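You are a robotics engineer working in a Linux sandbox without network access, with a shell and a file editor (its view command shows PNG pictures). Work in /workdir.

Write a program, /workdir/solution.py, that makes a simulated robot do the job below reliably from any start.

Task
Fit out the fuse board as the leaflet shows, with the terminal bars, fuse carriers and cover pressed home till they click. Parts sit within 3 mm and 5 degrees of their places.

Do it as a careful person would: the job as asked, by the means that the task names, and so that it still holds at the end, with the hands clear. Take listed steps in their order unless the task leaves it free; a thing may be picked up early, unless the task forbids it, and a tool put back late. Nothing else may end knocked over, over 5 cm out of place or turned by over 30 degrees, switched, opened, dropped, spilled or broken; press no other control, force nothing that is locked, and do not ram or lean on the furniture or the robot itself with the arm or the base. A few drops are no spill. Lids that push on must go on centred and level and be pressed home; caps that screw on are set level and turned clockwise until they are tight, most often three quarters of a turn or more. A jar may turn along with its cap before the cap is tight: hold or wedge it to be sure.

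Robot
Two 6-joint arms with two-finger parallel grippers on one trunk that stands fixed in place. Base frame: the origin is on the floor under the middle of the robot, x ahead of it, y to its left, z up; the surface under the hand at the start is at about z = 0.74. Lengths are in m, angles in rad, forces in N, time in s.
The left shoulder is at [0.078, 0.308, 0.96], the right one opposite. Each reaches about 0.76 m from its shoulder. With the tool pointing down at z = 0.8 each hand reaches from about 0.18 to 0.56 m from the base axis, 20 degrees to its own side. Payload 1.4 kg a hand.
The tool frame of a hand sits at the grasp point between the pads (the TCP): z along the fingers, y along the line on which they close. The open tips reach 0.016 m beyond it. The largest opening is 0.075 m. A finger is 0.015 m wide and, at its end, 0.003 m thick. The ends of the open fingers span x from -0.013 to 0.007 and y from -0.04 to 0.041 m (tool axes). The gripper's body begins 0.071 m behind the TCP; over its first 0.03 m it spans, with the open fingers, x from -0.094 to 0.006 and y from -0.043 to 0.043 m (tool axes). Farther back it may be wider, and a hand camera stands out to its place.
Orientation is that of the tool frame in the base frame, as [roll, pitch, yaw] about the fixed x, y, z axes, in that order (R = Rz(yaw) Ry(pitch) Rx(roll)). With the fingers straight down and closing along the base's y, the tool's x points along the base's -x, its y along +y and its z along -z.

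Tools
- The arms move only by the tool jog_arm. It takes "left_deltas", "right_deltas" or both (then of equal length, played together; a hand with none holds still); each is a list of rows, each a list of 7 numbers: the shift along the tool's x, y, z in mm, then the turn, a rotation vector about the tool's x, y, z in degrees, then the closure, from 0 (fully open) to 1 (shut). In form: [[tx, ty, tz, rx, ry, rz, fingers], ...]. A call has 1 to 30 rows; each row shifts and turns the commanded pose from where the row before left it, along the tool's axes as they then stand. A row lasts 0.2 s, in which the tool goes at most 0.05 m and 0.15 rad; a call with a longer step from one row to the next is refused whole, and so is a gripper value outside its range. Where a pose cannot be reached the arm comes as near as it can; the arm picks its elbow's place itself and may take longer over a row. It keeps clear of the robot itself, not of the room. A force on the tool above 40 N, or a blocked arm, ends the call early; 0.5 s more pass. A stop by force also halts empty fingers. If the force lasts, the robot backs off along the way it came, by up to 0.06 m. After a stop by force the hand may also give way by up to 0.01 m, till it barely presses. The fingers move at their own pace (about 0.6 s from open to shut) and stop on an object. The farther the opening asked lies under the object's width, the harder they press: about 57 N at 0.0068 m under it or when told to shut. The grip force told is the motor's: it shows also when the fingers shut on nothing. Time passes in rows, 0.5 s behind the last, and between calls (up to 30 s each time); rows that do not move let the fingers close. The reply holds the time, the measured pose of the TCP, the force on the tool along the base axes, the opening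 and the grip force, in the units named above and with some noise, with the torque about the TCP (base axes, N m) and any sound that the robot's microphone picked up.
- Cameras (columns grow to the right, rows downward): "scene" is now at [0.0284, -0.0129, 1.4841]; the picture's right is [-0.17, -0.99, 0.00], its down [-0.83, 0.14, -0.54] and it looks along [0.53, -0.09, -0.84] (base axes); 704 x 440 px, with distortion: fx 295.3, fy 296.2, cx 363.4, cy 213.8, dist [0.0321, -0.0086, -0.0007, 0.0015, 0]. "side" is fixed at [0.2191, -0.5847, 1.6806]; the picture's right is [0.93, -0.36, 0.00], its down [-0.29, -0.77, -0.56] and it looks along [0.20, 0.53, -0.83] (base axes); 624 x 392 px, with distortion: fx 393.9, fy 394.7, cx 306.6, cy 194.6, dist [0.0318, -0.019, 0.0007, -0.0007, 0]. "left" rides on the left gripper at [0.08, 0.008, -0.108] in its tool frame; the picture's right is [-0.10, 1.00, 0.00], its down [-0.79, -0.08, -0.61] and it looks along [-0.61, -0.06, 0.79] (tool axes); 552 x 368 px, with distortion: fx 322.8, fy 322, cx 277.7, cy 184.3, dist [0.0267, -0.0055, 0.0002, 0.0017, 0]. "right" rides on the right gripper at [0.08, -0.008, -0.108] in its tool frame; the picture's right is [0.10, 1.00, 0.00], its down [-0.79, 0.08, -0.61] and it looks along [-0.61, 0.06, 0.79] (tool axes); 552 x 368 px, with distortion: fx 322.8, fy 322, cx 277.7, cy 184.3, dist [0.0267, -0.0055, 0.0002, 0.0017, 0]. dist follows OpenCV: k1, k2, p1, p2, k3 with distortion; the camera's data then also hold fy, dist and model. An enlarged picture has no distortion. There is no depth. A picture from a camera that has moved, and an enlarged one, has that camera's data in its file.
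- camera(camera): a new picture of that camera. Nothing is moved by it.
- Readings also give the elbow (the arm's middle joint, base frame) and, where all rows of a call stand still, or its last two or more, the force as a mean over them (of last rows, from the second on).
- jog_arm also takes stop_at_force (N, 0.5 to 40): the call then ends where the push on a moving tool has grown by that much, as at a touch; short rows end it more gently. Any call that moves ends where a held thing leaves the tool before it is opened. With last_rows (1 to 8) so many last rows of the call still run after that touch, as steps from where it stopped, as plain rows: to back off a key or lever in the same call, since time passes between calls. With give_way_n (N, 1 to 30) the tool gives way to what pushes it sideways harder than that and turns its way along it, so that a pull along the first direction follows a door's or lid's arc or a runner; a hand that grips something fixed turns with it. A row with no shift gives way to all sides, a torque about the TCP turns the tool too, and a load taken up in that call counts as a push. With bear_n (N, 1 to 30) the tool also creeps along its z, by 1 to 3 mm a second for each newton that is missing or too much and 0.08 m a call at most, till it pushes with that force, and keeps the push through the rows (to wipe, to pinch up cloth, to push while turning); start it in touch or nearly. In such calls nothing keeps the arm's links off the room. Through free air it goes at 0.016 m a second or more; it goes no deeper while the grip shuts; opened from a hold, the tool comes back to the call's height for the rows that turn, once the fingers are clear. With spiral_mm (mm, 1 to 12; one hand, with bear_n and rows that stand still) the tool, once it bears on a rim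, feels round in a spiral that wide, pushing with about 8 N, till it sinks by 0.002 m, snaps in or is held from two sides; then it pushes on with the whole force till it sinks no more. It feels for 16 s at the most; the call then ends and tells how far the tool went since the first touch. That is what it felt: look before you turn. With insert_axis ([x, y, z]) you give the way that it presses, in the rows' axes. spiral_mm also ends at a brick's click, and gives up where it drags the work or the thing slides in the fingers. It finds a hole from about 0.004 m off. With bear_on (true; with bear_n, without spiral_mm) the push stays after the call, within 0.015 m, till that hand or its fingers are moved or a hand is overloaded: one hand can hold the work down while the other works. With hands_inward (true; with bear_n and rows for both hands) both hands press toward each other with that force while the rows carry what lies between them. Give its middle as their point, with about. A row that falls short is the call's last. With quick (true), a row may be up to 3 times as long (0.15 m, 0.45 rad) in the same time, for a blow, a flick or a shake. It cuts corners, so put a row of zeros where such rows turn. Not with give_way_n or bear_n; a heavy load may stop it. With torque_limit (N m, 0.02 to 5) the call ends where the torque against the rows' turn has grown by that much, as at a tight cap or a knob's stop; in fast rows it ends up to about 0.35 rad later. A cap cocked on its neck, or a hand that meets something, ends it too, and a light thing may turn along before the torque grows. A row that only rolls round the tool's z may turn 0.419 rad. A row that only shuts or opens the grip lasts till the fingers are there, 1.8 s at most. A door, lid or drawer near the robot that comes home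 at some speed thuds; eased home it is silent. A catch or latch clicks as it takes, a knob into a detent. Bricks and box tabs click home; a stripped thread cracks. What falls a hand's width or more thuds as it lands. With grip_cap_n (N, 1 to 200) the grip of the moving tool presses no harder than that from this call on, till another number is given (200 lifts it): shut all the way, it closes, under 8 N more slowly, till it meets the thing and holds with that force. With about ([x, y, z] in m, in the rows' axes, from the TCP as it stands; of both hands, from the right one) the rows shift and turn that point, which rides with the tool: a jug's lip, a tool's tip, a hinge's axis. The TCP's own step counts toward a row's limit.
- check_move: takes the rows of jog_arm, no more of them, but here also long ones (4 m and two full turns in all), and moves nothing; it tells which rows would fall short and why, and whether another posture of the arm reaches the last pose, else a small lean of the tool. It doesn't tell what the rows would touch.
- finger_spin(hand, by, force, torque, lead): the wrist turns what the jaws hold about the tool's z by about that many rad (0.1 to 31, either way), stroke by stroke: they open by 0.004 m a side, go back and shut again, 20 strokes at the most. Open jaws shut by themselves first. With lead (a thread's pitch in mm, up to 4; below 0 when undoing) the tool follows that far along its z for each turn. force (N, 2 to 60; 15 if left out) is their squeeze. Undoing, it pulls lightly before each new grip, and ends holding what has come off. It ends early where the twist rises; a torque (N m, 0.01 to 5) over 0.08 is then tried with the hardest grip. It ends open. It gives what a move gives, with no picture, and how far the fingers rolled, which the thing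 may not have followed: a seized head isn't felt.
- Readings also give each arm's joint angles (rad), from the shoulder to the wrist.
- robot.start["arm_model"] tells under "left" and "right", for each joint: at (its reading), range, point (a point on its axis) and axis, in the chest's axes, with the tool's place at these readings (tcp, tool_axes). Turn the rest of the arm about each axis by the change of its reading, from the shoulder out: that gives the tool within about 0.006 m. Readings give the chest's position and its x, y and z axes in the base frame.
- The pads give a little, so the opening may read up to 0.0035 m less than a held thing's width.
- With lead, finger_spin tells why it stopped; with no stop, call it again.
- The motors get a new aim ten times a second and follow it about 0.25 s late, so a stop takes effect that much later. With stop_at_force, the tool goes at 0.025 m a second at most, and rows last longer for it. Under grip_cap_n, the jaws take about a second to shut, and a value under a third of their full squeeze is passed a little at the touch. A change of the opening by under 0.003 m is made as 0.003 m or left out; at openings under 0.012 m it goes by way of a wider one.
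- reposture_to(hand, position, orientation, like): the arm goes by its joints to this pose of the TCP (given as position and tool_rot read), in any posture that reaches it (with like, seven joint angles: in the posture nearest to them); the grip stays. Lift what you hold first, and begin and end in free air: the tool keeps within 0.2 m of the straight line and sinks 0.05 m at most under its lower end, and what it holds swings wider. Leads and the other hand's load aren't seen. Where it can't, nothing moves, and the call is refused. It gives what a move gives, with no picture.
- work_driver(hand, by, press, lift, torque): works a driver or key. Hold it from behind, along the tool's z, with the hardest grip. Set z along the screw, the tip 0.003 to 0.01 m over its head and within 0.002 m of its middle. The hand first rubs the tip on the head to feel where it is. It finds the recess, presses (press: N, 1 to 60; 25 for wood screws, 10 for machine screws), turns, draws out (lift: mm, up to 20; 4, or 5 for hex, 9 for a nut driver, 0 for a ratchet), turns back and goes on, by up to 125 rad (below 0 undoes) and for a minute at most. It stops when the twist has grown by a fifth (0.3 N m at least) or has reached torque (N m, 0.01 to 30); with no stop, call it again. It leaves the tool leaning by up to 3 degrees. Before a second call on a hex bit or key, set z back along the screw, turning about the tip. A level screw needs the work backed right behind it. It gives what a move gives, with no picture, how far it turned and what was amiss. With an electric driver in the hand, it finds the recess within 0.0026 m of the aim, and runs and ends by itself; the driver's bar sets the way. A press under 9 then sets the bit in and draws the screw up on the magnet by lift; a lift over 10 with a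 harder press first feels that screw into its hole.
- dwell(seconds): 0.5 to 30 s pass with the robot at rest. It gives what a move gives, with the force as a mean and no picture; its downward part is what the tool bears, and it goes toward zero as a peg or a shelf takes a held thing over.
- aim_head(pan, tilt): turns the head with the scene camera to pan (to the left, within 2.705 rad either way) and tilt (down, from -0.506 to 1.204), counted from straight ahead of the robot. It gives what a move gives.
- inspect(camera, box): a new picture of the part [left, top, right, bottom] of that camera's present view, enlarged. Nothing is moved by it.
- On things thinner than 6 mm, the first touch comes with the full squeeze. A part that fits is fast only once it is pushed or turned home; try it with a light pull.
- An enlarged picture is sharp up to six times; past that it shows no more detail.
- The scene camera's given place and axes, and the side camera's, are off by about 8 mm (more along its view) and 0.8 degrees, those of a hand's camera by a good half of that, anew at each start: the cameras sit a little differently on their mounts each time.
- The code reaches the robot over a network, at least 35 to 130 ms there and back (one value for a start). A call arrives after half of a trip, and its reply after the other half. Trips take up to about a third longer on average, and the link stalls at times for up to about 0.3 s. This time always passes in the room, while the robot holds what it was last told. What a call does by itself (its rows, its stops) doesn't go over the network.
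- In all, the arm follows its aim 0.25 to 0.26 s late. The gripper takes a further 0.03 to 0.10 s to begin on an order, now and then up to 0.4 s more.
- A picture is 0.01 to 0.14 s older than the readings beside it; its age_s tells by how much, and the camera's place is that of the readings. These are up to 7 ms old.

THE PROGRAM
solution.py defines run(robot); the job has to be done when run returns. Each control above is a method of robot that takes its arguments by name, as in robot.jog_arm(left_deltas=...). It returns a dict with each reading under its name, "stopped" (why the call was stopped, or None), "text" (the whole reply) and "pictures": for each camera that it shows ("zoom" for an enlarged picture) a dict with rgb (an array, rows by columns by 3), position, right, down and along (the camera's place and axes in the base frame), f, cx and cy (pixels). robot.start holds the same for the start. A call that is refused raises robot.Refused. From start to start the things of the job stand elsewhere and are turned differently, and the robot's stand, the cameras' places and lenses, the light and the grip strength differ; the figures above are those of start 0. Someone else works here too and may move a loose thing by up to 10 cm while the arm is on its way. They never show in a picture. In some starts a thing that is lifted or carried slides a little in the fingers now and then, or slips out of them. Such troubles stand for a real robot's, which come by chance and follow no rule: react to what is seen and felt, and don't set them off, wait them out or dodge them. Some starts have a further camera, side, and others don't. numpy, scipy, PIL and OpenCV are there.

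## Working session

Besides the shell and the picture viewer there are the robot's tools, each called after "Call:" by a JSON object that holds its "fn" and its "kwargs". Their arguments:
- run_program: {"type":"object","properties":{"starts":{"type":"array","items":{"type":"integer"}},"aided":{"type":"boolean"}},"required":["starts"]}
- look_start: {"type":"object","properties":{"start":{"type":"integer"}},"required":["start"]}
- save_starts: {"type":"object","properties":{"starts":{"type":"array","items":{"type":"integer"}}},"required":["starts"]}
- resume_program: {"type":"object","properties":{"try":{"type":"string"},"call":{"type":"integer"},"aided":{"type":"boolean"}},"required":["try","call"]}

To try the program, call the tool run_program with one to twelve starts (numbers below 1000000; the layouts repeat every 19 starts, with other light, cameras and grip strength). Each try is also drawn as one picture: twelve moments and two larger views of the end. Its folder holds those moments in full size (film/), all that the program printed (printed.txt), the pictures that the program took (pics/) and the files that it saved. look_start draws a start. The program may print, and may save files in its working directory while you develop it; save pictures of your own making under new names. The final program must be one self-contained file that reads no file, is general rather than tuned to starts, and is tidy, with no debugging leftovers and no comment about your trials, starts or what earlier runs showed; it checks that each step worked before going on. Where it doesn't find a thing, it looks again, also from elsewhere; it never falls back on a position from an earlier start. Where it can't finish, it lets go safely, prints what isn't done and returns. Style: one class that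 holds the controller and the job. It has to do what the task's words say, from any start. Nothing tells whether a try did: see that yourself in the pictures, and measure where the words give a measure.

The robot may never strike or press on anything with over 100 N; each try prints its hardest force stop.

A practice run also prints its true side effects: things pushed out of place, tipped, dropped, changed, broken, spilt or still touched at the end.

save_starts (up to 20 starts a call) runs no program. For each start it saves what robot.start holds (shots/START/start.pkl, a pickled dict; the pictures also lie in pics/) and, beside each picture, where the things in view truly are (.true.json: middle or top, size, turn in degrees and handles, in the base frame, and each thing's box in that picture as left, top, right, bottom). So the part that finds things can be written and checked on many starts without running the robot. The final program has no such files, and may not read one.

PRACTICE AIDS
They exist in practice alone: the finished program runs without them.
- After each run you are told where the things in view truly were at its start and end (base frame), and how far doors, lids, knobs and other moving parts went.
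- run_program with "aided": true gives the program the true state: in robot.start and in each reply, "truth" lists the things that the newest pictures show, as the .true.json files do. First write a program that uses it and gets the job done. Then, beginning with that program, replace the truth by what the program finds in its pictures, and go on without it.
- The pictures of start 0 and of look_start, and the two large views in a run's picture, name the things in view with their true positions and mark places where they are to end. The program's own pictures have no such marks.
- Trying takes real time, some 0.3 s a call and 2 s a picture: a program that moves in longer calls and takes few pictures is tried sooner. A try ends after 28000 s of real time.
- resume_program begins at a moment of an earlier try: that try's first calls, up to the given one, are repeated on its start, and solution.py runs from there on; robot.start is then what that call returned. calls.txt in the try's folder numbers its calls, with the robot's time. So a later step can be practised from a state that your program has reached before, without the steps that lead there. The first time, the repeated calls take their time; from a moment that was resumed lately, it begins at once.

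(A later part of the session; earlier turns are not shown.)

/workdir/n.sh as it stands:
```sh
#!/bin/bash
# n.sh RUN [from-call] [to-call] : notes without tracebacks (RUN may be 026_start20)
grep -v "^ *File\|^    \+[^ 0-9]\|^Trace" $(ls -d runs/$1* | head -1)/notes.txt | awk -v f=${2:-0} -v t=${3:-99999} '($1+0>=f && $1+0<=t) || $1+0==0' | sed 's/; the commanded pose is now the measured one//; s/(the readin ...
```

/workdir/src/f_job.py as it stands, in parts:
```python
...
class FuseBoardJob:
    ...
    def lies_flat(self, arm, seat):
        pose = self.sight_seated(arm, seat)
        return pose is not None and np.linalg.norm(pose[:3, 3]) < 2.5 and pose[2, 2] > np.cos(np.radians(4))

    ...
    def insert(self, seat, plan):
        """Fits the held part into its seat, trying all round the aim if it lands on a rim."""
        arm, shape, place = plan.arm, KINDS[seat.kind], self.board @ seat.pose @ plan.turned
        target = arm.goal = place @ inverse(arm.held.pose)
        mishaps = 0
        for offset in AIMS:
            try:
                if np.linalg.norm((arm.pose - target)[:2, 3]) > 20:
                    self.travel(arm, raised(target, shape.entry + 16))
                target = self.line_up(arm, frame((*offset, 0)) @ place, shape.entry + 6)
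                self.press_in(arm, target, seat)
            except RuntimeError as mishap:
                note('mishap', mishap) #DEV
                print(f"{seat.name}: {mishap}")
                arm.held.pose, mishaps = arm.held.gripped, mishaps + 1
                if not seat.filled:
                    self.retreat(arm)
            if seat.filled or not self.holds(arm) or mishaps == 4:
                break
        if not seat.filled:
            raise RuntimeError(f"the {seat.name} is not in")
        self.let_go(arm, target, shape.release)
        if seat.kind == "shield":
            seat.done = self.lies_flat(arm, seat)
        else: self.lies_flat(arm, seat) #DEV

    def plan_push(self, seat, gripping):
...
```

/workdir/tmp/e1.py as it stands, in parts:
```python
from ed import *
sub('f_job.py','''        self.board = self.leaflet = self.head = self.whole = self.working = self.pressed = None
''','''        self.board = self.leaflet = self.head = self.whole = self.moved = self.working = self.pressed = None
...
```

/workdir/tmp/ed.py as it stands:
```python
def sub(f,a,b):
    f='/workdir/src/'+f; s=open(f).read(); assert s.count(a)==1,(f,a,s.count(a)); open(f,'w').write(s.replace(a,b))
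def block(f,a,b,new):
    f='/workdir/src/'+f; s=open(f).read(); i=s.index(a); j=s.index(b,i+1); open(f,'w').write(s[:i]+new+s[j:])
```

Call:
{"fn": "resume_program", "kwargs": {"try": "044_start99", "call": 760}}

```text
start 99: the program ran to its end; ended at 1681 s after 62 calls; force stops 0; side effects: none; picture: runs/047_start99/film.png
truly, at the start (base frame, m): green fuse shield middle [0.397, 0.244, 0.747], turned -80.0 degrees; red fuse shield middle [0.591, 0.338, 0.747], turned -69.0 degrees; white fuse shield middle [0.396, 0.338, 0.747], turned -107.0 degrees; blue fuse shield middle [0.345, 0.158, 0.747], turned -62.0 degrees; red fuse shield middle [0.475, 0.255, 0.747], turned -88.0 degrees; yellow fuse shield middle [0.485, 0.298, 0.747], turned -91.0 degrees; white fuse shield middle [0.678, 0.357, 0.747], turned -72.0 degrees; blue fuse shield middle [0.439, 0.189, 0.747], turned -57.0 degrees; green fuse carrier middle [0.459, -0.413, 0.767], turned -92.0 degrees; red fuse carrier middle [0.464, -0.257, 0.767], turned -92.0 degrees; white fuse carrier middle [0.542, -0.312, 0.767], turned -92.0 degrees; blue fuse carrier middle [0.46, -0.361, 0.767], turned -92.0 degrees; red fuse carrier middle [0.538, -0.416, 0.767], turned -92.0 degrees; yellow fuse carrier middle [0.544, -0.26, 0.767], turned -92.0 degrees; white fuse carrier middle [0.462, -0.309, 0.767], turned -92.0 degrees; blue fuse carrier middle [0.54, -0.364, 0.767], turned -92.0 degrees
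truly, at the end (base frame, m): green fuse shield middle [0.528, 0.128, 0.788], turned -90.0 degrees; red fuse shield middle [0.528, 0.016, 0.788], turned -90.0 degrees; white fuse shield middle [0.528, 0.072, 0.788], turned -90.0 degrees; blue fuse shield middle [0.528, 0.044, 0.788], turned -90.0 degrees; red fuse shield middle [0.528, 0.1, 0.789], turned -90.0 degrees; yellow fuse shield middle [0.528, -0.012, 0.788], turned -90.0 degrees; white fuse shield middle [0.528, -0.04, 0.788], turned -90.0 degrees; blue fuse shield middle [0.528, -0.068, 0.788], turned -90.0 degrees; green fuse carrier middle [0.528, 0.129, 0.797], turned -90.0 degrees; red fuse carrier middle [0.528, 0.102, 0.797], turned -90.0 degrees; white fuse carrier middle [0.528, -0.039, 0.796], turned -90.0 degrees; blue fuse carrier middle [0.528, 0.045, 0.796], turned -91.0 degrees; red fuse carrier middle [0.528, 0.017, 0.796], turned -90.0 degrees; yellow fuse carrier middle [0.528, -0.011, 0.796], turned -90.0 degrees; white fuse carrier middle [0.528, 0.073, 0.796], turned -90.0 degrees; blue fuse carrier middle [0.528, -0.067, 0.796], turned -90.0 degrees
```

```bash
cd /workdir; ./n.sh 047 760 | cut -c1-150
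```

```text
 762  1555 checkpoint
 762  1555 == move [768.4 253.4 740.0] [0.0 0.0 1.0] left (68, 0, 0) 74.50 79.55 to [470.0 300.0 740.0] [0.0 0.0 1.0] [0.9 -0.2 -0.4] [0.7 -0.7 -0.4]
 770  1576 loose 0.79 0.62 [4.0 -3.6 -1.8 0.1 -0.0 -0.4]
 771  1579   settle [-1.1 -1.7 1.6]
 772  1581   settle [0.1 -1.7 1.5]
 773  1581 loose 0.72 1.00 [-0.8 -1.7 -0.5 0.1 -0.2 0.3]
 774  1584   settle [0.6 0.0 2.1]
 775  1586 gripped [0.6 0.0 2.1] 59.10
 780  1598   settle [-1.9 -0.7 -2.3]
 782  1602 bear 2 [0.0 0.0] [0.7 -0.7 -1.7] [-1.5 -1.2 -1.5] [-0.0 0.4 -0.2] None
 783  1603 eased [-1.6 -1.3 -2.8]
 786  1608 == cover left 30 0 0 74.50 12.50 tilt 0.00
 789  1611 loose 0.90 0.95 [1.4 0.0 -0.2 -0.1 0.0 -0.0]
 790  1614   settle [0.9 1.2 1.6]
 791  1614 loose 0.89 0.95 [0.0 0.7 -0.6 -0.1 0.0 -0.1]
 792  1618   settle [0.1 0.7 1.2]
 793  1619 gripped [0.1 0.7 1.2] 59.50
 797  1628   settle [-1.6 0.7 -4.8]
 798  1630   settle [-1.0 2.3 -5.8]
 799  1632   settle [-1.6 0.5 0.0]
 800  1632 held 0.90 0.99 [0.1 0.5 -1.1 -0.4 0.1 0.3]
 800  1632 held 0.91 0.99 [0.0 -0.3 -1.2 -1.5 0.3 0.5]
 800  1632 board 0.51 0.00 [2.5 0.4 -0.2 -0.0 0.1 0.3] [1.8 1.7 1.7 0.4 0.4 0.4]
 801  1636   settle [-2.1 1.2 -3.4]
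 802  1637   settle [-1.6 1.3 -0.5]
 803  1639   settle [-1.2 0.0 -1.2]
 804  1641   settle [0.4 -0.4 3.1]
 805  1643   settle [0.2 -0.9 1.6]
 806  1643 held 0.89 0.97 [0.1 0.5 -1.0 -0.3 0.1 0.2]
 806  1643 held 0.91 0.97 [0.0 -0.1 -1.1 -1.2 0.2 0.4]
 806  1643 board 0.32 0.00 [2.7 -0.7 -0.7 0.1 0.2 0.3] [1.8 1.7 1.7 0.4 0.4 0.4]
 807  1646   settle [-0.3 -1.2 0.9]
 808  1648   settle [-0.2 -0.5 0.3]
 809  1648 held 0.88 0.94 [0.1 0.5 -1.0 -0.3 0.1 0.3]
 809  1648 held 0.91 0.94 [0.0 -0.1 -1.1 -1.2 0.2 0.5]
 809  1648 board 0.45 0.00 [1.2 0.1 -0.2 -0.0 0.0 -0.0] [1.8 1.7 1.7 0.4 0.4 0.4]
 810  1652   settle [-0.2 -0.3 0.2]
 811  1652 held 0.88 0.93 [0.1 0.5 -1.0 -0.3 0.1 0.3]
 811  1652 held 0.91 0.94 [0.0 -0.2 -1.1 -1.3 0.2 0.5]
 811  1652 board 0.47 0.00 [1.2 0.3 -0.6 -0.0 0.0 0.1] [1.8 1.7 1.7 0.4 0.4 0.4]
 813  1661 bear 4 [0.0 0.0] [3.0 -1.8 3.9] [1.4 -0.5 1.4] [-0.3 0.2 -0.0] False
 814  1663 bear 9 [0.0 0.0] [1.6 -1.1 7.8] [0.3 -0.5 3.0] [-0.3 0.2 0.2] False
 815  1664 TEXT heard: snap
 815  1664 bear 14 [0.0 0.0] [-7.0 5.1 10.7] [0.4 0.5 3.0] [-0.4 0.3 0.3] True
 816  1666 eased [2.4 -0.3 -1.5]
 819  1671 board 0.67 0.56 [0.2 -1.2 0.3 -0.2 0.1 -0.1] [0.3 0.2 0.4 0.1 0.2 0.1]
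 819  1671 seated 0.74 0.95 [0.7 -0.4 -0.8 -1.8 0.6 0.7]
 822  1681 cpu 9.90 MB 184.26
```

View /workdir/runs/047_start99/film.png

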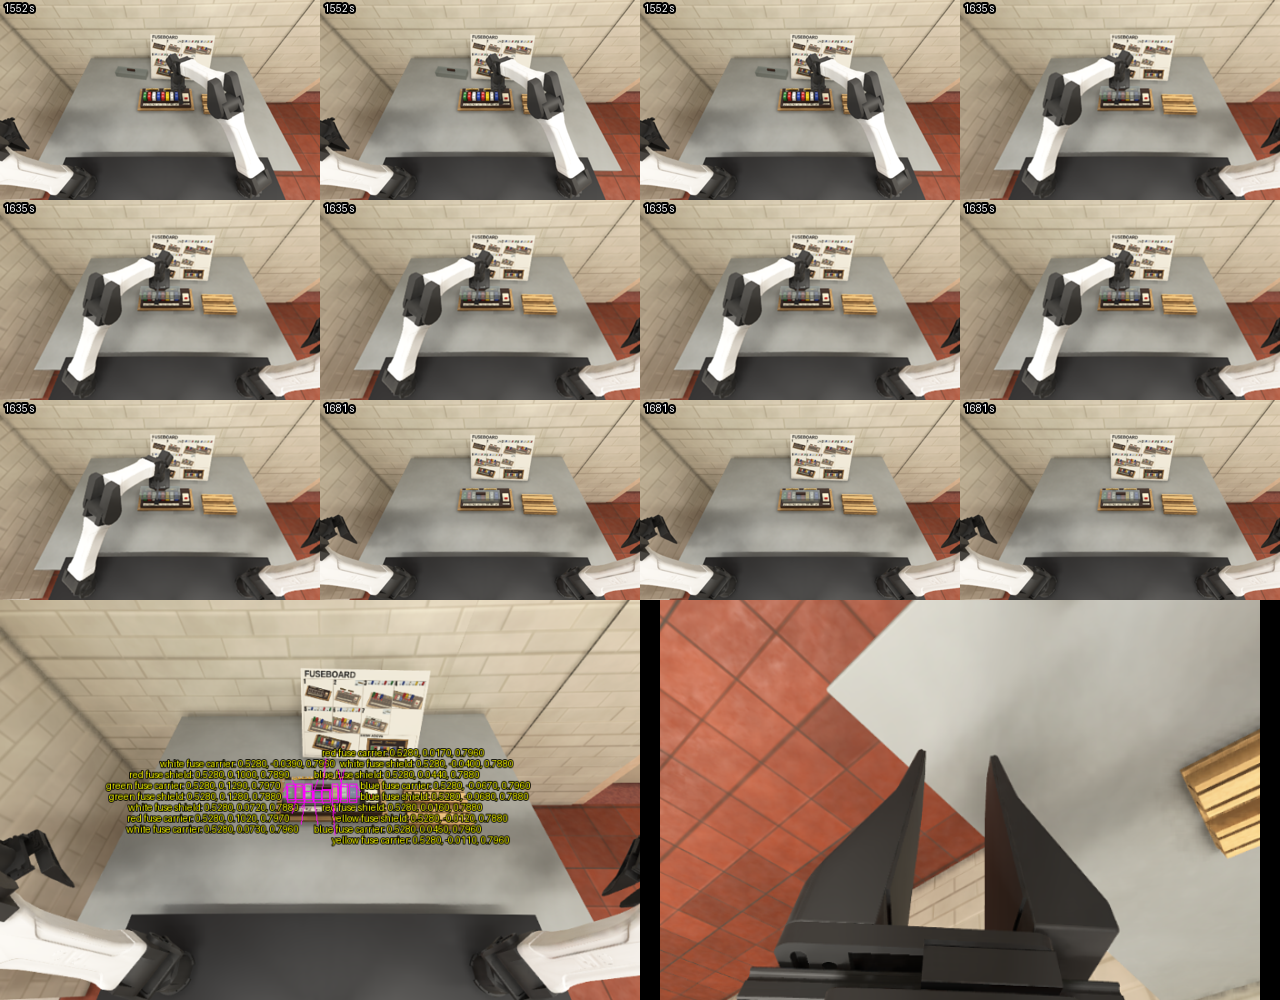

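```bash
cd /workdir; cat > tmp/e2.py <<'E'
from ed import *
sub('f_job.py','''        else: self.lies_flat(arm, seat) #DEV
''','')
sub('f_job.py','''        self.lies_flat(arm, seat) #DEV
''','')
E
cd tmp && python3 e2.py && cd .. && python3 build.py && python3 -c "import solution"
```

```text
(no output)
```

Call:
{"fn": "run_program", "kwargs": {"starts": [107,108,109,110,111,112,113,114,115,118,123,124]}}

```text
start 107: the program ran to its end; ended at 1382 s after 700 calls; force stops 0; side effects: none; picture: runs/048_start107/film.png
truly, at the start (base frame, m): green fuse shield middle [0.374, 0.182, 0.747], turned -119.0 degrees; red fuse shield middle [0.636, 0.235, 0.747], turned -126.0 degrees; white fuse shield middle [0.377, 0.415, 0.747], turned -113.0 degrees; blue fuse shield middle [0.49, 0.277, 0.747], turned -94.0 degrees; red fuse shield middle [0.638, 0.317, 0.747], turned -120.0 degrees; yellow fuse shield middle [0.372, 0.351, 0.747], turned -116.0 degrees; white fuse shield middle [0.59, 0.416, 0.747], turned -89.0 degrees; blue fuse shield middle [0.518, 0.217, 0.747], turned -79.0 degrees; green fuse carrier middle [0.351, -0.374, 0.767], turned -104.0 degrees; red fuse carrier middle [0.387, -0.223, 0.767], turned -104.0 degrees; white fuse carrier middle [0.453, -0.292, 0.767], turned -104.0 degrees; blue fuse carrier middle [0.363, -0.324, 0.767], turned -104.0 degrees; red fuse carrier middle [0.428, -0.393, 0.767], turned -104.0 degrees; yellow fuse carrier middle [0.465, -0.242, 0.767], turned -104.0 degrees; white fuse carrier middle [0.375, -0.273, 0.767], turned -104.0 degrees; blue fuse carrier middle [0.441, -0.343, 0.767], turned -104.0 degrees
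truly, at the end (base frame, m): green fuse shield middle [0.528, 0.128, 0.788], turned -90.0 degrees; red fuse shield middle [0.528, 0.1, 0.788], turned -90.0 degrees; white fuse shield middle [0.528, -0.04, 0.788], turned -90.0 degrees; blue fuse shield middle [0.528, 0.044, 0.788], turned -90.0 degrees; red fuse shield middle [0.528, 0.016, 0.788], turned -90.0 degrees; yellow fuse shield middle [0.528, -0.012, 0.788], turned -90.0 degrees; white fuse shield middle [0.528, 0.072, 0.788], turned -90.0 degrees; blue fuse shield middle [0.528, -0.068, 0.788], turned -90.0 degrees; green fuse carrier middle [0.528, 0.129, 0.797], turned -90.0 degrees; red fuse carrier middle [0.528, 0.099, 0.796], turned -90.0 degrees; white fuse carrier middle [0.528, -0.039, 0.796], turned -90.0 degrees; blue fuse carrier middle [0.528, 0.045, 0.796], turned -90.0 degrees; red fuse carrier middle [0.528, 0.017, 0.796], turned -90.0 degrees; yellow fuse carrier middle [0.528, -0.011, 0.796], turned -90.0 degrees; white fuse carrier middle [0.528, 0.073, 0.797], turned -90.0 degrees; blue fuse carrier middle [0.528, -0.067, 0.796], turned -90.0 degrees
yellow shield of way 6: the yellow shield is not where it was
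The fuse board is fitted out.

start 108: the program ran to its end; ended at 1283 s after 666 calls; force stops 0; side effects: none; picture: runs/048_start108/film.png
truly, at the start (base frame, m): green fuse shield middle [0.466, 0.294, 0.747], turned -74.0 degrees; red fuse shield middle [0.586, 0.337, 0.747], turned -88.0 degrees; white fuse shield middle [0.391, 0.362, 0.747], turned -106.0 degrees; blue fuse shield middle [0.392, 0.253, 0.747], turned -122.0 degrees; red fuse shield middle [0.465, 0.214, 0.747], turned -100.0 degrees; yellow fuse shield middle [0.485, 0.386, 0.747], turned -116.0 degrees; white fuse shield middle [0.587, 0.389, 0.747], turned -95.0 degrees; blue fuse shield middle [0.564, 0.22, 0.747], turned -89.0 degrees; green fuse carrier middle [0.372, -0.409, 0.767], turned -105.0 degrees; red fuse carrier middle [0.412, -0.258, 0.767], turned -105.0 degrees; white fuse carrier middle [0.476, -0.329, 0.767], turned -105.0 degrees; blue fuse carrier middle [0.386, -0.359, 0.767], turned -105.0 degrees; red fuse carrier middle [0.45, -0.429, 0.767], turned -105.0 degrees; yellow fuse carrier middle [0.489, -0.278, 0.767], turned -105.0 degrees; white fuse carrier middle [0.399, -0.309, 0.767], turned -105.0 degrees; blue fuse carrier middle [0.463, -0.379, 0.767], turned -105.0 degrees
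truly, at the end (base frame, m): green fuse shield middle [0.528, 0.128, 0.788], turned -90.0 degrees; red fuse shield middle [0.528, 0.1, 0.788], turned -90.0 degrees; white fuse shield middle [0.528, 0.072, 0.788], turned -90.0 degrees; blue fuse shield middle [0.528, 0.044, 0.788], turned -90.0 degrees; red fuse shield middle [0.528, 0.016, 0.788], turned -90.0 degrees; yellow fuse shield middle [0.528, -0.012, 0.788], turned -90.0 degrees; white fuse shield middle [0.528, -0.04, 0.788], turned -90.0 degrees; blue fuse shield middle [0.528, -0.068, 0.788], turned -90.0 degrees; green fuse carrier middle [0.528, 0.129, 0.796], turned -90.0 degrees; red fuse carrier middle [0.528, 0.101, 0.796], turned -90.0 degrees; white fuse carrier middle [0.528, -0.039, 0.796], turned -91.0 degrees; blue fuse carrier middle [0.528, 0.045, 0.796], turned -90.0 degrees; red fuse carrier middle [0.528, 0.017, 0.796], turned -90.0 degrees; yellow fuse carrier middle [0.528, -0.011, 0.797], turned -90.0 degrees; white fuse carrier middle [0.528, 0.073, 0.796], turned -91.0 degrees; blue fuse carrier middle [0.528, -0.068, 0.796], turned -91.0 degrees
The fuse board is fitted out.

start 109: the program ran to its end; ended at 1367 s after 684 calls; force stops 0; side effects: none; picture: runs/048_start109/film.png
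truly, at the start (base frame, m): green fuse shield middle [0.336, 0.272, 0.747], turned -98.0 degrees; red fuse shield middle [0.553, 0.347, 0.747], turned -84.0 degrees; white fuse shield middle [0.523, 0.445, 0.747], turned -96.0 degrees; blue fuse shield middle [0.459, 0.284, 0.747], turned -110.0 degrees; red fuse shield middle [0.491, 0.215, 0.747], turned -89.0 degrees; yellow fuse shield middle [0.462, 0.372, 0.747], turned -77.0 degrees; white fuse shield middle [0.61, 0.432, 0.747], turned -75.0 degrees; blue fuse shield middle [0.589, 0.224, 0.747], turned -114.0 degrees; green fuse carrier middle [0.515, -0.423, 0.767], turned -79.0 degrees; red fuse carrier middle [0.486, -0.27, 0.767], turned -79.0 degrees; white fuse carrier middle [0.574, -0.306, 0.767], turned -79.0 degrees; blue fuse carrier middle [0.505, -0.372, 0.767], turned -79.0 degrees; red fuse carrier middle [0.593, -0.408, 0.767], turned -79.0 degrees; yellow fuse carrier middle [0.564, -0.255, 0.767], turned -79.0 degrees; white fuse carrier middle [0.495, -0.321, 0.767], turned -79.0 degrees; blue fuse carrier middle [0.584, -0.357, 0.767], turned -79.0 degrees
truly, at the end (base frame, m): green fuse shield middle [0.528, 0.128, 0.788], turned -90.0 degrees; red fuse shield middle [0.528, 0.1, 0.788], turned -90.0 degrees; white fuse shield middle [0.528, 0.072, 0.788], turned -90.0 degrees; blue fuse shield middle [0.528, 0.044, 0.788], turned -90.0 degrees; red fuse shield middle [0.528, 0.016, 0.788], turned -90.0 degrees; yellow fuse shield middle [0.528, -0.012, 0.788], turned -90.0 degrees; white fuse shield middle [0.528, -0.04, 0.788], turned -90.0 degrees; blue fuse shield middle [0.528, -0.068, 0.788], turned -90.0 degrees; green fuse carrier middle [0.528, 0.129, 0.796],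 turned -90.0 degrees; red fuse carrier middle [0.528, 0.101, 0.796], turned -90.0 degrees; white fuse carrier middle [0.528, 0.073, 0.797], turned -90.0 degrees; blue fuse carrier middle [0.528, -0.067, 0.796], turned -90.0 degrees; red fuse carrier middle [0.528, 0.017, 0.796], turned -90.0 degrees; yellow fuse carrier middle [0.528, -0.011, 0.797], turned -90.0 degrees; white fuse carrier middle [0.528, -0.039, 0.796], turned -90.0 degrees; blue fuse carrier middle [0.528, 0.045, 0.796], turned -90.0 degrees
terminal bar 2: the fingers missed the brass bar
The fuse board is fitted out.

start 110: the program ran to its end; ended at 1207 s after 517 calls; force stops 0; side effects: none; picture: runs/048_start110/film.png
truly, at the start (base frame, m): green fuse shield middle [0.382, 0.214, 0.747], turned -57.0 degrees; red fuse shield middle [0.558, 0.336, 0.747], turned -68.0 degrees; white fuse shield middle [0.47, 0.29, 0.747], turned -62.0 degrees; blue fuse shield middle [0.463, 0.224, 0.747], turned -97.0 degrees; red fuse shield middle [0.589, 0.283, 0.747], turned -75.0 degrees; yellow fuse shield middle [0.374, 0.329, 0.747], turned -116.0 degrees; white fuse shield middle [0.514, 0.42, 0.747], turned -113.0 degrees; blue fuse shield middle [0.556, 0.227, 0.747], turned -71.0 degrees; green fuse carrier middle [0.34, -0.331, 0.767], turned -118.0 degrees; red fuse carrier middle [0.413, -0.193, 0.767], turned -118.0 degrees; white fuse carrier middle [0.459, -0.277, 0.767], turned -118.0 degrees; blue fuse carrier middle [0.364, -0.285, 0.767], turned -118.0 degrees; red fuse carrier middle [0.41, -0.368, 0.767], turned -118.0 degrees; yellow fuse carrier middle [0.484, -0.231, 0.767], turned -118.0 degrees; white fuse carrier middle [0.389, -0.239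, 0.767], turned -118.0 degrees; blue fuse carrier middle [0.435, -0.322, 0.767], turned -118.0 degrees
truly, at the end (base frame, m): green fuse shield middle [0.528, 0.128, 0.788], turned -90.0 degrees; red fuse shield middle [0.528, 0.1, 0.788], turned -90.0 degrees; white fuse shield middle [0.528, 0.072, 0.788], turned -90.0 degrees; blue fuse shield middle [0.463, 0.224, 0.747], turned -97.0 degrees; red fuse shield middle [0.528, 0.016, 0.788], turned -90.0 degrees; yellow fuse shield middle [0.528, -0.012, 0.788], turned -90.0 degrees; white fuse shield middle [0.514, 0.42, 0.747], turned -113.0 degrees; blue fuse shield middle [0.528, 0.044, 0.788], turned -90.0 degrees; green fuse carrier middle [0.34, -0.331, 0.767], turned -118.0 degrees; red fuse carrier middle [0.413, -0.193, 0.767], turned -118.0 degrees; white fuse carrier middle [0.459, -0.277, 0.767], turned -118.0 degrees; blue fuse carrier middle [0.364, -0.285, 0.767], turned -118.0 degrees; red fuse carrier middle [0.41, -0.368, 0.767], turned -118.0 degrees; yellow fuse carrier middle [0.484, -0.231, 0.767], turned -118.0 degrees; white fuse carrier middle [0.389, -0.239, 0.767], turned -118.0 degrees; blue fuse carrier middle [0.435, -0.322, 0.767], turned -118.0 degrees
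terminal bar 1: the right arm was stopped: stopped in row 1 (right hand): the held thing left the tool; the commanded pose is now the measured one
terminal bar 1: the brass bar is not where it was
terminal bar 1: the brass bar is not where it was
terminal bar 2: the brass bar is not where it was
terminal bar 2: the brass bar is not where it was
terminal bar 2: the brass bar is not where it was
white shield of way 7: the white shield cannot be got at
white shield of way 7: the white shield cannot be got at
white shield of way 7: the white shield cannot be got at
white shield of way 7: the white shield cannot be got at
white shield of way 7: the white shield cannot be got at
white shield of way 7: the white shield cannot be got at
white shield of way 7: the white shield cannot be got at
Stopping: the white shield of way 7 could not be fitted.
Not done: white shield of way 7, blue shield of way 8, green carrier of way 1, red carrier of way 2, white carrier of way 3, blue carrier of way 4, red carrier of way 5, yellow carrier of way 6, white carrier of way 7, blue carrier of way 8, cover.

start 111: the program ran to its end; ended at 1522 s after 744 calls; force stops 0; side effects: none; picture: runs/048_start111/film.png
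truly, at the start (base frame, m): green fuse shield middle [0.396, 0.202, 0.747], turned -81.0 degrees; red fuse shield middle [0.588, 0.346, 0.747], turned -80.0 degrees; white fuse shield middle [0.399, 0.262, 0.747], turned -79.0 degrees; blue fuse shield middle [0.385, 0.151, 0.747], turned -74.0 degrees; red fuse shield middle [0.484, 0.208, 0.747], turned -85.0 degrees; yellow fuse shield middle [0.487, 0.278, 0.747], turned -73.0 degrees; white fuse shield middle [0.525, 0.409, 0.747], turned -112.0 degrees; blue fuse shield middle [0.576, 0.248, 0.747], turned -59.0 degrees; green fuse carrier middle [0.499, -0.428, 0.767], turned -68.0 degrees; red fuse carrier middle [0.442, -0.283, 0.767], turned -68.0 degrees; white fuse carrier middle [0.535, -0.302, 0.767], turned -68.0 degrees; blue fuse carrier middle [0.48, -0.38, 0.767], turned -68.0 degrees; red fuse carrier middle [0.574, -0.398, 0.767], turned -68.0 degrees; yellow fuse carrier middle [0.516, -0.253, 0.767], turned -68.0 degrees; white fuse carrier middle [0.461, -0.331, 0.767], turned -68.0 degrees; blue fuse carrier middle [0.555, -0.35, 0.767], turned -68.0 degrees
truly, at the end (base frame, m): green fuse shield middle [0.528, 0.128, 0.788], turned -90.0 degrees; red fuse shield middle [0.528, 0.016, 0.788], turned -90.0 degrees; white fuse shield middle [0.528, -0.04, 0.788], turned -90.0 degrees; blue fuse shield middle [0.528, -0.068, 0.788], turned -90.0 degrees; red fuse shield middle [0.528, 0.1, 0.788], turned -90.0 degrees; yellow fuse shield middle [0.528, -0.012, 0.788], turned -90.0 degrees; white fuse shield middle [0.528, 0.072, 0.788], turned -90.0 degrees; blue fuse shield middle [0.528, 0.044, 0.788], turned -90.0 degrees; green fuse carrier middle [0.528, 0.129, 0.796], turned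 -90.0 degrees; red fuse carrier middle [0.528, 0.101, 0.796], turned -90.0 degrees; white fuse carrier middle [0.528, 0.073, 0.796], turned -90.0 degrees; blue fuse carrier middle [0.528, 0.045, 0.796], turned -90.0 degrees; red fuse carrier middle [0.528, 0.017, 0.796], turned -90.0 degrees; yellow fuse carrier middle [0.528, -0.011, 0.796], turned -90.0 degrees; white fuse carrier middle [0.528, -0.039, 0.796], turned -90.0 degrees; blue fuse carrier middle [0.528, -0.067, 0.796], turned -90.0 degrees
terminal bar 1: the fingers missed the brass bar
The fuse board is fitted out.

start 112: the program ran to its end; ended at 1525 s after 747 calls; force stops 0; side effects: none; picture: runs/048_start112/film.png
truly, at the start (base frame, m): green fuse shield middle [0.383, 0.224, 0.747], turned -62.0 degrees; red fuse shield middle [0.547, 0.34, 0.747], turned -92.0 degrees; white fuse shield middle [0.398, 0.381, 0.747], turned -71.0 degrees; blue fuse shield middle [0.375, 0.134, 0.747], turned -123.0 degrees; red fuse shield middle [0.687, 0.164, 0.747], turned -115.0 degrees; yellow fuse shield middle [0.474, 0.302, 0.747], turned -79.0 degrees; white fuse shield middle [0.554, 0.412, 0.747], turned -126.0 degrees; blue fuse shield middle [0.545, 0.249, 0.747], turned -78.0 degrees; green fuse carrier middle [0.504, -0.41, 0.767], turned -69.0 degrees; red fuse carrier middle [0.449, -0.264, 0.767], turned -69.0 degrees; white fuse carrier middle [0.542, -0.284, 0.767], turned -69.0 degrees; blue fuse carrier middle [0.486, -0.361, 0.767], turned -69.0 degrees; red fuse carrier middle [0.579, -0.382, 0.767], turned -69.0 degrees; yellow fuse carrier middle [0.524, -0.236, 0.767], turned -69.0 degrees; white fuse carrier middle [0.467, -0.313, 0.767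], turned -69.0 degrees; blue fuse carrier middle [0.561, -0.333, 0.767], turned -69.0 degrees
truly, at the end (base frame, m): green fuse shield middle [0.528, 0.128, 0.788], turned -90.0 degrees; red fuse shield middle [0.528, 0.1, 0.788], turned -90.0 degrees; white fuse shield middle [0.528, -0.04, 0.788], turned -90.0 degrees; blue fuse shield middle [0.528, 0.044, 0.788], turned -90.0 degrees; red fuse shield middle [0.528, 0.016, 0.788], turned -90.0 degrees; yellow fuse shield middle [0.528, -0.012, 0.788], turned -90.0 degrees; white fuse shield middle [0.528, 0.072, 0.788], turned -90.0 degrees; blue fuse shield middle [0.528, -0.068, 0.788], turned -90.0 degrees; green fuse carrier middle [0.528, 0.129, 0.796], turned -90.0 degrees; red fuse carrier middle [0.528, 0.101, 0.796], turned -90.0 degrees; white fuse carrier middle [0.528, 0.073, 0.797], turned -90.0 degrees; blue fuse carrier middle [0.528, 0.045, 0.796], turned -90.0 degrees; red fuse carrier middle [0.528, 0.017, 0.796], turned -90.0 degrees; yellow fuse carrier middle [0.528, -0.011, 0.797], turned -90.0 degrees; white fuse carrier middle [0.528, -0.039, 0.796], turned -90.0 degrees; blue fuse carrier middle [0.528, -0.067, 0.796], turned -90.0 degrees
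red shield of way 2: the red shield is not where it was
The fuse board is fitted out.

start 113: the program ran to its end; ended at 1675 s after 835 calls; force stops 0; side effects: none; picture: runs/048_start113/film.png
truly, at the start (base frame, m): green fuse shield middle [0.395, 0.204, 0.747], turned -76.0 degrees; red fuse shield middle [0.551, 0.335, 0.747], turned -84.0 degrees; white fuse shield middle [0.439, 0.407, 0.747], turned -110.0 degrees; blue fuse shield middle [0.458, 0.26, 0.747], turned -74.0 degrees; red fuse shield middle [0.538, 0.288, 0.747], turned -104.0 degrees; yellow fuse shield middle [0.46, 0.317, 0.747], turned -102.0 degrees; white fuse shield middle [0.539, 0.418, 0.747], turned -83.0 degrees; blue fuse shield middle [0.504, 0.214, 0.747], turned -86.0 degrees; green fuse carrier middle [0.46, -0.389, 0.767], turned -84.0 degrees; red fuse carrier middle [0.445, -0.234, 0.767], turned -84.0 degrees; white fuse carrier middle [0.53, -0.278, 0.767], turned -84.0 degrees; blue fuse carrier middle [0.455, -0.337, 0.767], turned -84.0 degrees; red fuse carrier middle [0.54, -0.381, 0.767], turned -84.0 degrees; yellow fuse carrier middle [0.525, -0.226, 0.767], turned -84.0 degrees; white fuse carrier middle [0.45, -0.285, 0.767], turned -84.0 degrees; blue fuse carrier middle [0.535, -0.329, 0.767], turned -84.0 degrees
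truly, at the end (base frame, m): green fuse shield middle [0.528, 0.128, 0.788], turned -90.0 degrees; red fuse shield middle [0.528, 0.016, 0.788], turned -90.0 degrees; white fuse shield middle [0.528, -0.04, 0.788], turned -90.0 degrees; blue fuse shield middle [0.528, -0.068, 0.788], turned -90.0 degrees; red fuse shield middle [0.528, 0.1, 0.788], turned -90.0 degrees; yellow fuse shield middle [0.528, -0.012, 0.788], turned -90.0 degrees; white fuse shield middle [0.528, 0.072, 0.788], turned -90.0 degrees; blue fuse shield middle [0.528, 0.044, 0.788], turned -90.0 degrees; green fuse carrier middle [0.528, 0.129, 0.797], turned -90.0 degrees; red fuse carrier middle [0.528, 0.101, 0.797], turned -90.0 degrees; white fuse carrier middle [0.528, 0.073, 0.796], turned -90.0 degrees; blue fuse carrier middle [0.528, -0.068, 0.796], turned -90.0 degrees; red fuse carrier middle [0.528, 0.017, 0.796], turned -90.0 degrees; yellow fuse carrier middle [0.528, -0.011, 0.796], turned -90.0 degrees; white fuse carrier middle [0.528, -0.039, 0.796], turned -90.0 degrees; blue fuse carrier middle [0.528, 0.045, 0.796], turned -90.0 degrees
terminal bar 2: the fingers do not get down beside the brass bar
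terminal bar 2: the fingers do not get down beside the brass bar
cover: the cover does not click
The fuse board is fitted out.

start 114: the program ran to its end; ended at 1335 s after 680 calls; force stops 0; side effects: none; picture: runs/048_start114/film.png
truly, at the start (base frame, m): green fuse shield middle [0.379, 0.273, 0.747], turned -100.0 degrees; red fuse shield middle [0.566, 0.333, 0.747], turned -104.0 degrees; white fuse shield middle [0.483, 0.4, 0.747], turned -65.0 degrees; blue fuse shield middle [0.379, 0.107, 0.747], turned -64.0 degrees; red fuse shield middle [0.527, 0.279, 0.747], turned -93.0 degrees; yellow fuse shield middle [0.382, 0.206, 0.747], turned -78.0 degrees; white fuse shield middle [0.483, 0.35, 0.747], turned -84.0 degrees; blue fuse shield middle [0.524, 0.22, 0.747], turned -96.0 degrees; green fuse carrier middle [0.429, -0.437, 0.767], turned -77.0 degrees; red fuse carrier middle [0.394, -0.285, 0.767], turned -77.0 degrees; white fuse carrier middle [0.484, -0.318, 0.767], turned -77.0 degrees; blue fuse carrier middle [0.418, -0.387, 0.767], turned -77.0 degrees; red fuse carrier middle [0.507, -0.419, 0.767], turned -77.0 degrees; yellow fuse carrier middle [0.472, -0.267, 0.767], turned -77.0 degrees; white fuse carrier middle [0.406, -0.336, 0.767], turned -77.0 degrees; blue fuse carrier middle [0.496, -0.369, 0.767], turned -77.0 degrees
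truly, at the end (base frame, m): green fuse shield middle [0.528, 0.128, 0.788], turned -90.0 degrees; red fuse shield middle [0.528, 0.1, 0.788], turned -90.0 degrees; white fuse shield middle [0.528, -0.04, 0.788], turned -90.0 degrees; blue fuse shield middle [0.528, 0.044, 0.788], turned -90.0 degrees; red fuse shield middle [0.528, 0.016, 0.788], turned -90.0 degrees; yellow fuse shield middle [0.528, -0.012, 0.788], turned -90.0 degrees; white fuse shield middle [0.528, 0.072, 0.788], turned -90.0 degrees; blue fuse shield middle [0.528, -0.068, 0.788], turned -90.0 degrees; green fuse carrier middle [0.528, 0.129, 0.797], turned -90.0 degrees; red fuse carrier middle [0.528, 0.101, 0.796], turned -90.0 degrees; white fuse carrier middle [0.528, 0.073, 0.797], turned -90.0 degrees; blue fuse carrier middle [0.528, 0.045, 0.796], turned -90.0 degrees; red fuse carrier middle [0.528, 0.017, 0.796], turned -90.0 degrees; yellow fuse carrier middle [0.528, -0.011, 0.797], turned -90.0 degrees; white fuse carrier middle [0.528, -0.039, 0.796], turned -90.0 degrees; blue fuse carrier middle [0.528, -0.067, 0.796], turned -90.0 degrees
The fuse board is fitted out.

start 115: the program ran to its end; ended at 1259 s after 650 calls; force stops 0; side effects: none; picture: runs/048_start115/film.png
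truly, at the start (base frame, m): green fuse shield middle [0.368, 0.201, 0.747], turned -81.0 degrees; red fuse shield middle [0.545, 0.349, 0.747], turned -90.0 degrees; white fuse shield middle [0.436, 0.297, 0.747], turned -83.0 degrees; blue fuse shield middle [0.409, 0.144, 0.747], turned -102.0 degrees; red fuse shield middle [0.674, 0.167, 0.747], turned -88.0 degrees; yellow fuse shield middle [0.352, 0.286, 0.747], turned -118.0 degrees; white fuse shield middle [0.559, 0.44, 0.747], turned -86.0 degrees; blue fuse shield middle [0.565, 0.251, 0.747], turned -94.0 degrees; green fuse carrier middle [0.43, -0.413, 0.767], turned -84.0 degrees; red fuse carrier middle [0.415, -0.257, 0.767], turned -84.0 degrees; white fuse carrier middle [0.5, -0.301, 0.767], turned -84.0 degrees; blue fuse carrier middle [0.425, -0.361, 0.767], turned -84.0 degrees; red fuse carrier middle [0.51, -0.405, 0.767], turned -84.0 degrees; yellow fuse carrier middle [0.495, -0.25, 0.767], turned -84.0 degrees; white fuse carrier middle [0.42, -0.309, 0.767], turned -84.0 degrees; blue fuse carrier middle [0.505, -0.353, 0.767], turned -84.0 degrees
truly, at the end (base frame, m): green fuse shield middle [0.528, 0.128, 0.788], turned -90.0 degrees; red fuse shield middle [0.528, 0.1, 0.788], turned -90.0 degrees; white fuse shield middle [0.528, -0.04, 0.788], turned -90.0 degrees; blue fuse shield middle [0.528, -0.068, 0.788], turned -90.0 degrees; red fuse shield middle [0.528, 0.016, 0.788], turned -90.0 degrees; yellow fuse shield middle [0.528, -0.012, 0.788], turned -90.0 degrees; white fuse shield middle [0.528, 0.072, 0.788], turned -90.0 degrees; blue fuse shield middle [0.528, 0.044, 0.788], turned -90.0 degrees; green fuse carrier middle [0.528, 0.129, 0.796], turned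 -90.0 degrees; red fuse carrier middle [0.528, 0.101, 0.796], turned -90.0 degrees; white fuse carrier middle [0.528, 0.073, 0.797], turned -91.0 degrees; blue fuse carrier middle [0.528, 0.045, 0.796], turned -90.0 degrees; red fuse carrier middle [0.528, 0.017, 0.796], turned -90.0 degrees; yellow fuse carrier middle [0.528, -0.011, 0.797], turned -90.0 degrees; white fuse carrier middle [0.528, -0.039, 0.796], turned -91.0 degrees; blue fuse carrier middle [0.528, -0.067, 0.796], turned -91.0 degrees
The fuse board is fitted out.

start 118: the program ran to its end; ended at 1440 s after 745 calls; force stops 0; side effects: none; picture: runs/048_start118/film.png
truly, at the start (base frame, m): green fuse shield middle [0.397, 0.244, 0.747], turned -80.0 degrees; red fuse shield middle [0.591, 0.338, 0.747], turned -69.0 degrees; white fuse shield middle [0.396, 0.338, 0.747], turned -107.0 degrees; blue fuse shield middle [0.345, 0.158, 0.747], turned -62.0 degrees; red fuse shield middle [0.475, 0.255, 0.747], turned -88.0 degrees; yellow fuse shield middle [0.485, 0.298, 0.747], turned -91.0 degrees; white fuse shield middle [0.678, 0.357, 0.747], turned -72.0 degrees; blue fuse shield middle [0.439, 0.189, 0.747], turned -57.0 degrees; green fuse carrier middle [0.459, -0.413, 0.767], turned -92.0 degrees; red fuse carrier middle [0.464, -0.257, 0.767], turned -92.0 degrees; white fuse carrier middle [0.542, -0.312, 0.767], turned -92.0 degrees; blue fuse carrier middle [0.46, -0.361, 0.767], turned -92.0 degrees; red fuse carrier middle [0.538, -0.416, 0.767], turned -92.0 degrees; yellow fuse carrier middle [0.544, -0.26, 0.767], turned -92.0 degrees; white fuse carrier middle [0.462, -0.309, 0.767], turned -92.0 degrees; blue fuse carrier middle [0.54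, -0.364, 0.767], turned -92.0 degrees
truly, at the end (base frame, m): green fuse shield middle [0.528, 0.128, 0.788], turned -90.0 degrees; red fuse shield middle [0.528, 0.016, 0.788], turned -90.0 degrees; white fuse shield middle [0.528, 0.072, 0.788], turned -90.0 degrees; blue fuse shield middle [0.528, 0.044, 0.788], turned -90.0 degrees; red fuse shield middle [0.528, 0.1, 0.788], turned -90.0 degrees; yellow fuse shield middle [0.528, -0.012, 0.788], turned -90.0 degrees; white fuse shield middle [0.528, -0.04, 0.788], turned -90.0 degrees; blue fuse shield middle [0.528, -0.068, 0.788], turned -90.0 degrees; green fuse carrier middle [0.528, 0.129, 0.797], turned -90.0 degrees; red fuse carrier middle [0.528, 0.101, 0.796], turned -90.0 degrees; white fuse carrier middle [0.528, 0.073, 0.796], turned -91.0 degrees; blue fuse carrier middle [0.528, -0.067, 0.796], turned -90.0 degrees; red fuse carrier middle [0.528, 0.017, 0.796], turned -91.0 degrees; yellow fuse carrier middle [0.528, -0.011, 0.796], turned -90.0 degrees; white fuse carrier middle [0.528, -0.039, 0.796], turned -91.0 degrees; blue fuse carrier middle [0.528, 0.045, 0.796], turned -90.0 degrees
cover: the brown cover is not where it was
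cover: the brown cover is not where it was
The fuse board is fitted out.

start 123: the program ran to its end; ended at 522 s after 213 calls; force stops 0; side effects: none; picture: runs/048_start123/film.png
truly, at the start (base frame, m): green fuse shield middle [0.437, 0.285, 0.747], turned -84.0 degrees; red fuse shield middle [0.592, 0.341, 0.747], turned -78.0 degrees; white fuse shield middle [0.405, 0.413, 0.747], turned -85.0 degrees; blue fuse shield middle [0.407, 0.146, 0.747], turned -99.0 degrees; red fuse shield middle [0.469, 0.234, 0.747], turned -77.0 degrees; yellow fuse shield middle [0.463, 0.34, 0.747], turned -76.0 degrees; white fuse shield middle [0.519, 0.441, 0.747], turned -78.0 degrees; blue fuse shield middle [0.573, 0.229, 0.747], turned -104.0 degrees; green fuse carrier middle [0.398, -0.415, 0.767], turned -103.0 degrees; red fuse carrier middle [0.433, -0.263, 0.767], turned -103.0 degrees; white fuse carrier middle [0.499, -0.332, 0.767], turned -103.0 degrees; blue fuse carrier middle [0.41, -0.365, 0.767], turned -103.0 degrees; red fuse carrier middle [0.476, -0.433, 0.767], turned -103.0 degrees; yellow fuse carrier middle [0.511, -0.281, 0.767], turned -103.0 degrees; white fuse carrier middle [0.421, -0.314, 0.767], turned -103.0 degrees; blue fuse carrier middle [0.488, -0.382, 0.767], turned -103.0 degrees
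truly, at the end (base frame, m): green fuse shield middle [0.437, 0.285, 0.747], turned -84.0 degrees; red fuse shield middle [0.592, 0.341, 0.747], turned -78.0 degrees; white fuse shield middle [0.405, 0.413, 0.747], turned -85.0 degrees; blue fuse shield middle [0.407, 0.146, 0.747], turned -99.0 degrees; red fuse shield middle [0.469, 0.234, 0.747], turned -77.0 degrees; yellow fuse shield middle [0.463, 0.34, 0.747], turned -76.0 degrees; white fuse shield middle [0.519, 0.441, 0.747], turned -78.0 degrees; blue fuse shield middle [0.573, 0.229, 0.747], turned -104.0 degrees; green fuse carrier middle [0.398, -0.415, 0.767], turned -103.0 degrees; red fuse carrier middle [0.433, -0.263, 0.767], turned -103.0 degrees; white fuse carrier middle [0.499, -0.332, 0.767], turned -103.0 degrees; blue fuse carrier middle [0.41, -0.365, 0.767], turned -103.0 degrees; red fuse carrier middle [0.476, -0.433, 0.767], turned -103.0 degrees; yellow fuse carrier middle [0.511, -0.281, 0.767], turned -103.0 degrees; white fuse carrier middle [0.421, -0.314, 0.767], turned -103.0 degrees; blue fuse carrier middle [0.488, -0.382, 0.767], turned -103.0 degrees
terminal bar 1: the brass bar is not where it was
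terminal bar 1: the fingers missed the brass bar
terminal bar 2: the brass bar cannot be got at
terminal bar 2: the brass bar cannot be got at
terminal bar 2: the brass bar cannot be got at
terminal bar 2: the brass bar cannot be got at
terminal bar 2: the brass bar cannot be got at
terminal bar 2: the brass bar cannot be got at
terminal bar 2: the brass bar cannot be got at
Stopping: the terminal bar 2 could not be fitted.
Not done: terminal bar 2, green shield of way 1, red shield of way 2, white shield of way 3, blue shield of way 4, red shield of way 5, yellow shield of way 6, white shield of way 7, blue shield of way 8, green carrier of way 1, red carrier of way 2, white carrier of way 3, blue carrier of way 4, red carrier of way 5, yellow carrier of way 6, white carrier of way 7, blue carrier of way 8, cover.

start 124: the program ran to its end; ended at 1406 s after 726 calls; force stops 0; side effects: none; picture: runs/048_start124/film.png
truly, at the start (base frame, m): green fuse shield middle [0.416, 0.286, 0.747], turned -72.0 degrees; red fuse shield middle [0.589, 0.334, 0.747], turned -90.0 degrees; white fuse shield middle [0.428, 0.402, 0.747], turned -89.0 degrees; blue fuse shield middle [0.334, 0.128, 0.747], turned -61.0 degrees; red fuse shield middle [0.489, 0.275, 0.747], turned -113.0 degrees; yellow fuse shield middle [0.576, 0.278, 0.747], turned -92.0 degrees; white fuse shield middle [0.582, 0.419, 0.747], turned -114.0 degrees; blue fuse shield middle [0.664, 0.19, 0.747], turned -121.0 degrees; green fuse carrier middle [0.346, -0.343, 0.767], turned -122.0 degrees; red fuse carrier middle [0.428, -0.21, 0.767], turned -122.0 degrees; white fuse carrier middle [0.469, -0.297, 0.767], turned -122.0 degrees; blue fuse carrier middle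 [0.374, -0.299, 0.767], turned -122.0 degrees; red fuse carrier middle [0.414, -0.385, 0.767], turned -122.0 degrees; yellow fuse carrier middle [0.496, -0.252, 0.767], turned -122.0 degrees; white fuse carrier middle [0.401, -0.255, 0.767], turned -122.0 degrees; blue fuse carrier middle [0.442, -0.341, 0.767], turned -122.0 degrees
truly, at the end (base frame, m): green fuse shield middle [0.528, 0.128, 0.788], turned -90.0 degrees; red fuse shield middle [0.528, 0.016, 0.788], turned -90.0 degrees; white fuse shield middle [0.528, 0.072, 0.788], turned -90.0 degrees; blue fuse shield middle [0.528, 0.044, 0.788], turned -90.0 degrees; red fuse shield middle [0.528, 0.1, 0.788], turned -90.0 degrees; yellow fuse shield middle [0.528, -0.012, 0.788], turned -90.0 degrees; white fuse shield middle [0.528, -0.04, 0.788], turned -90.0 degrees; blue fuse shield middle [0.528, -0.068, 0.788], turned -90.0 degrees; green fuse carrier middle [0.528, 0.129, 0.797], turned -90.0 degrees; red fuse carrier middle [0.528, 0.099, 0.796], turned -90.0 degrees; white fuse carrier middle [0.528, -0.039, 0.796], turned -90.0 degrees; blue fuse carrier middle [0.528, 0.045, 0.797], turned -91.0 degrees; red fuse carrier middle [0.528, 0.017, 0.796], turned -90.0 degrees; yellow fuse carrier middle [0.528, -0.011, 0.797], turned -90.0 degrees; white fuse carrier middle [0.528, 0.072, 0.796], turned -90.0 degrees; blue fuse carrier middle [0.528, -0.068, 0.796], turned -90.0 degrees
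The fuse board is fitted out.
```

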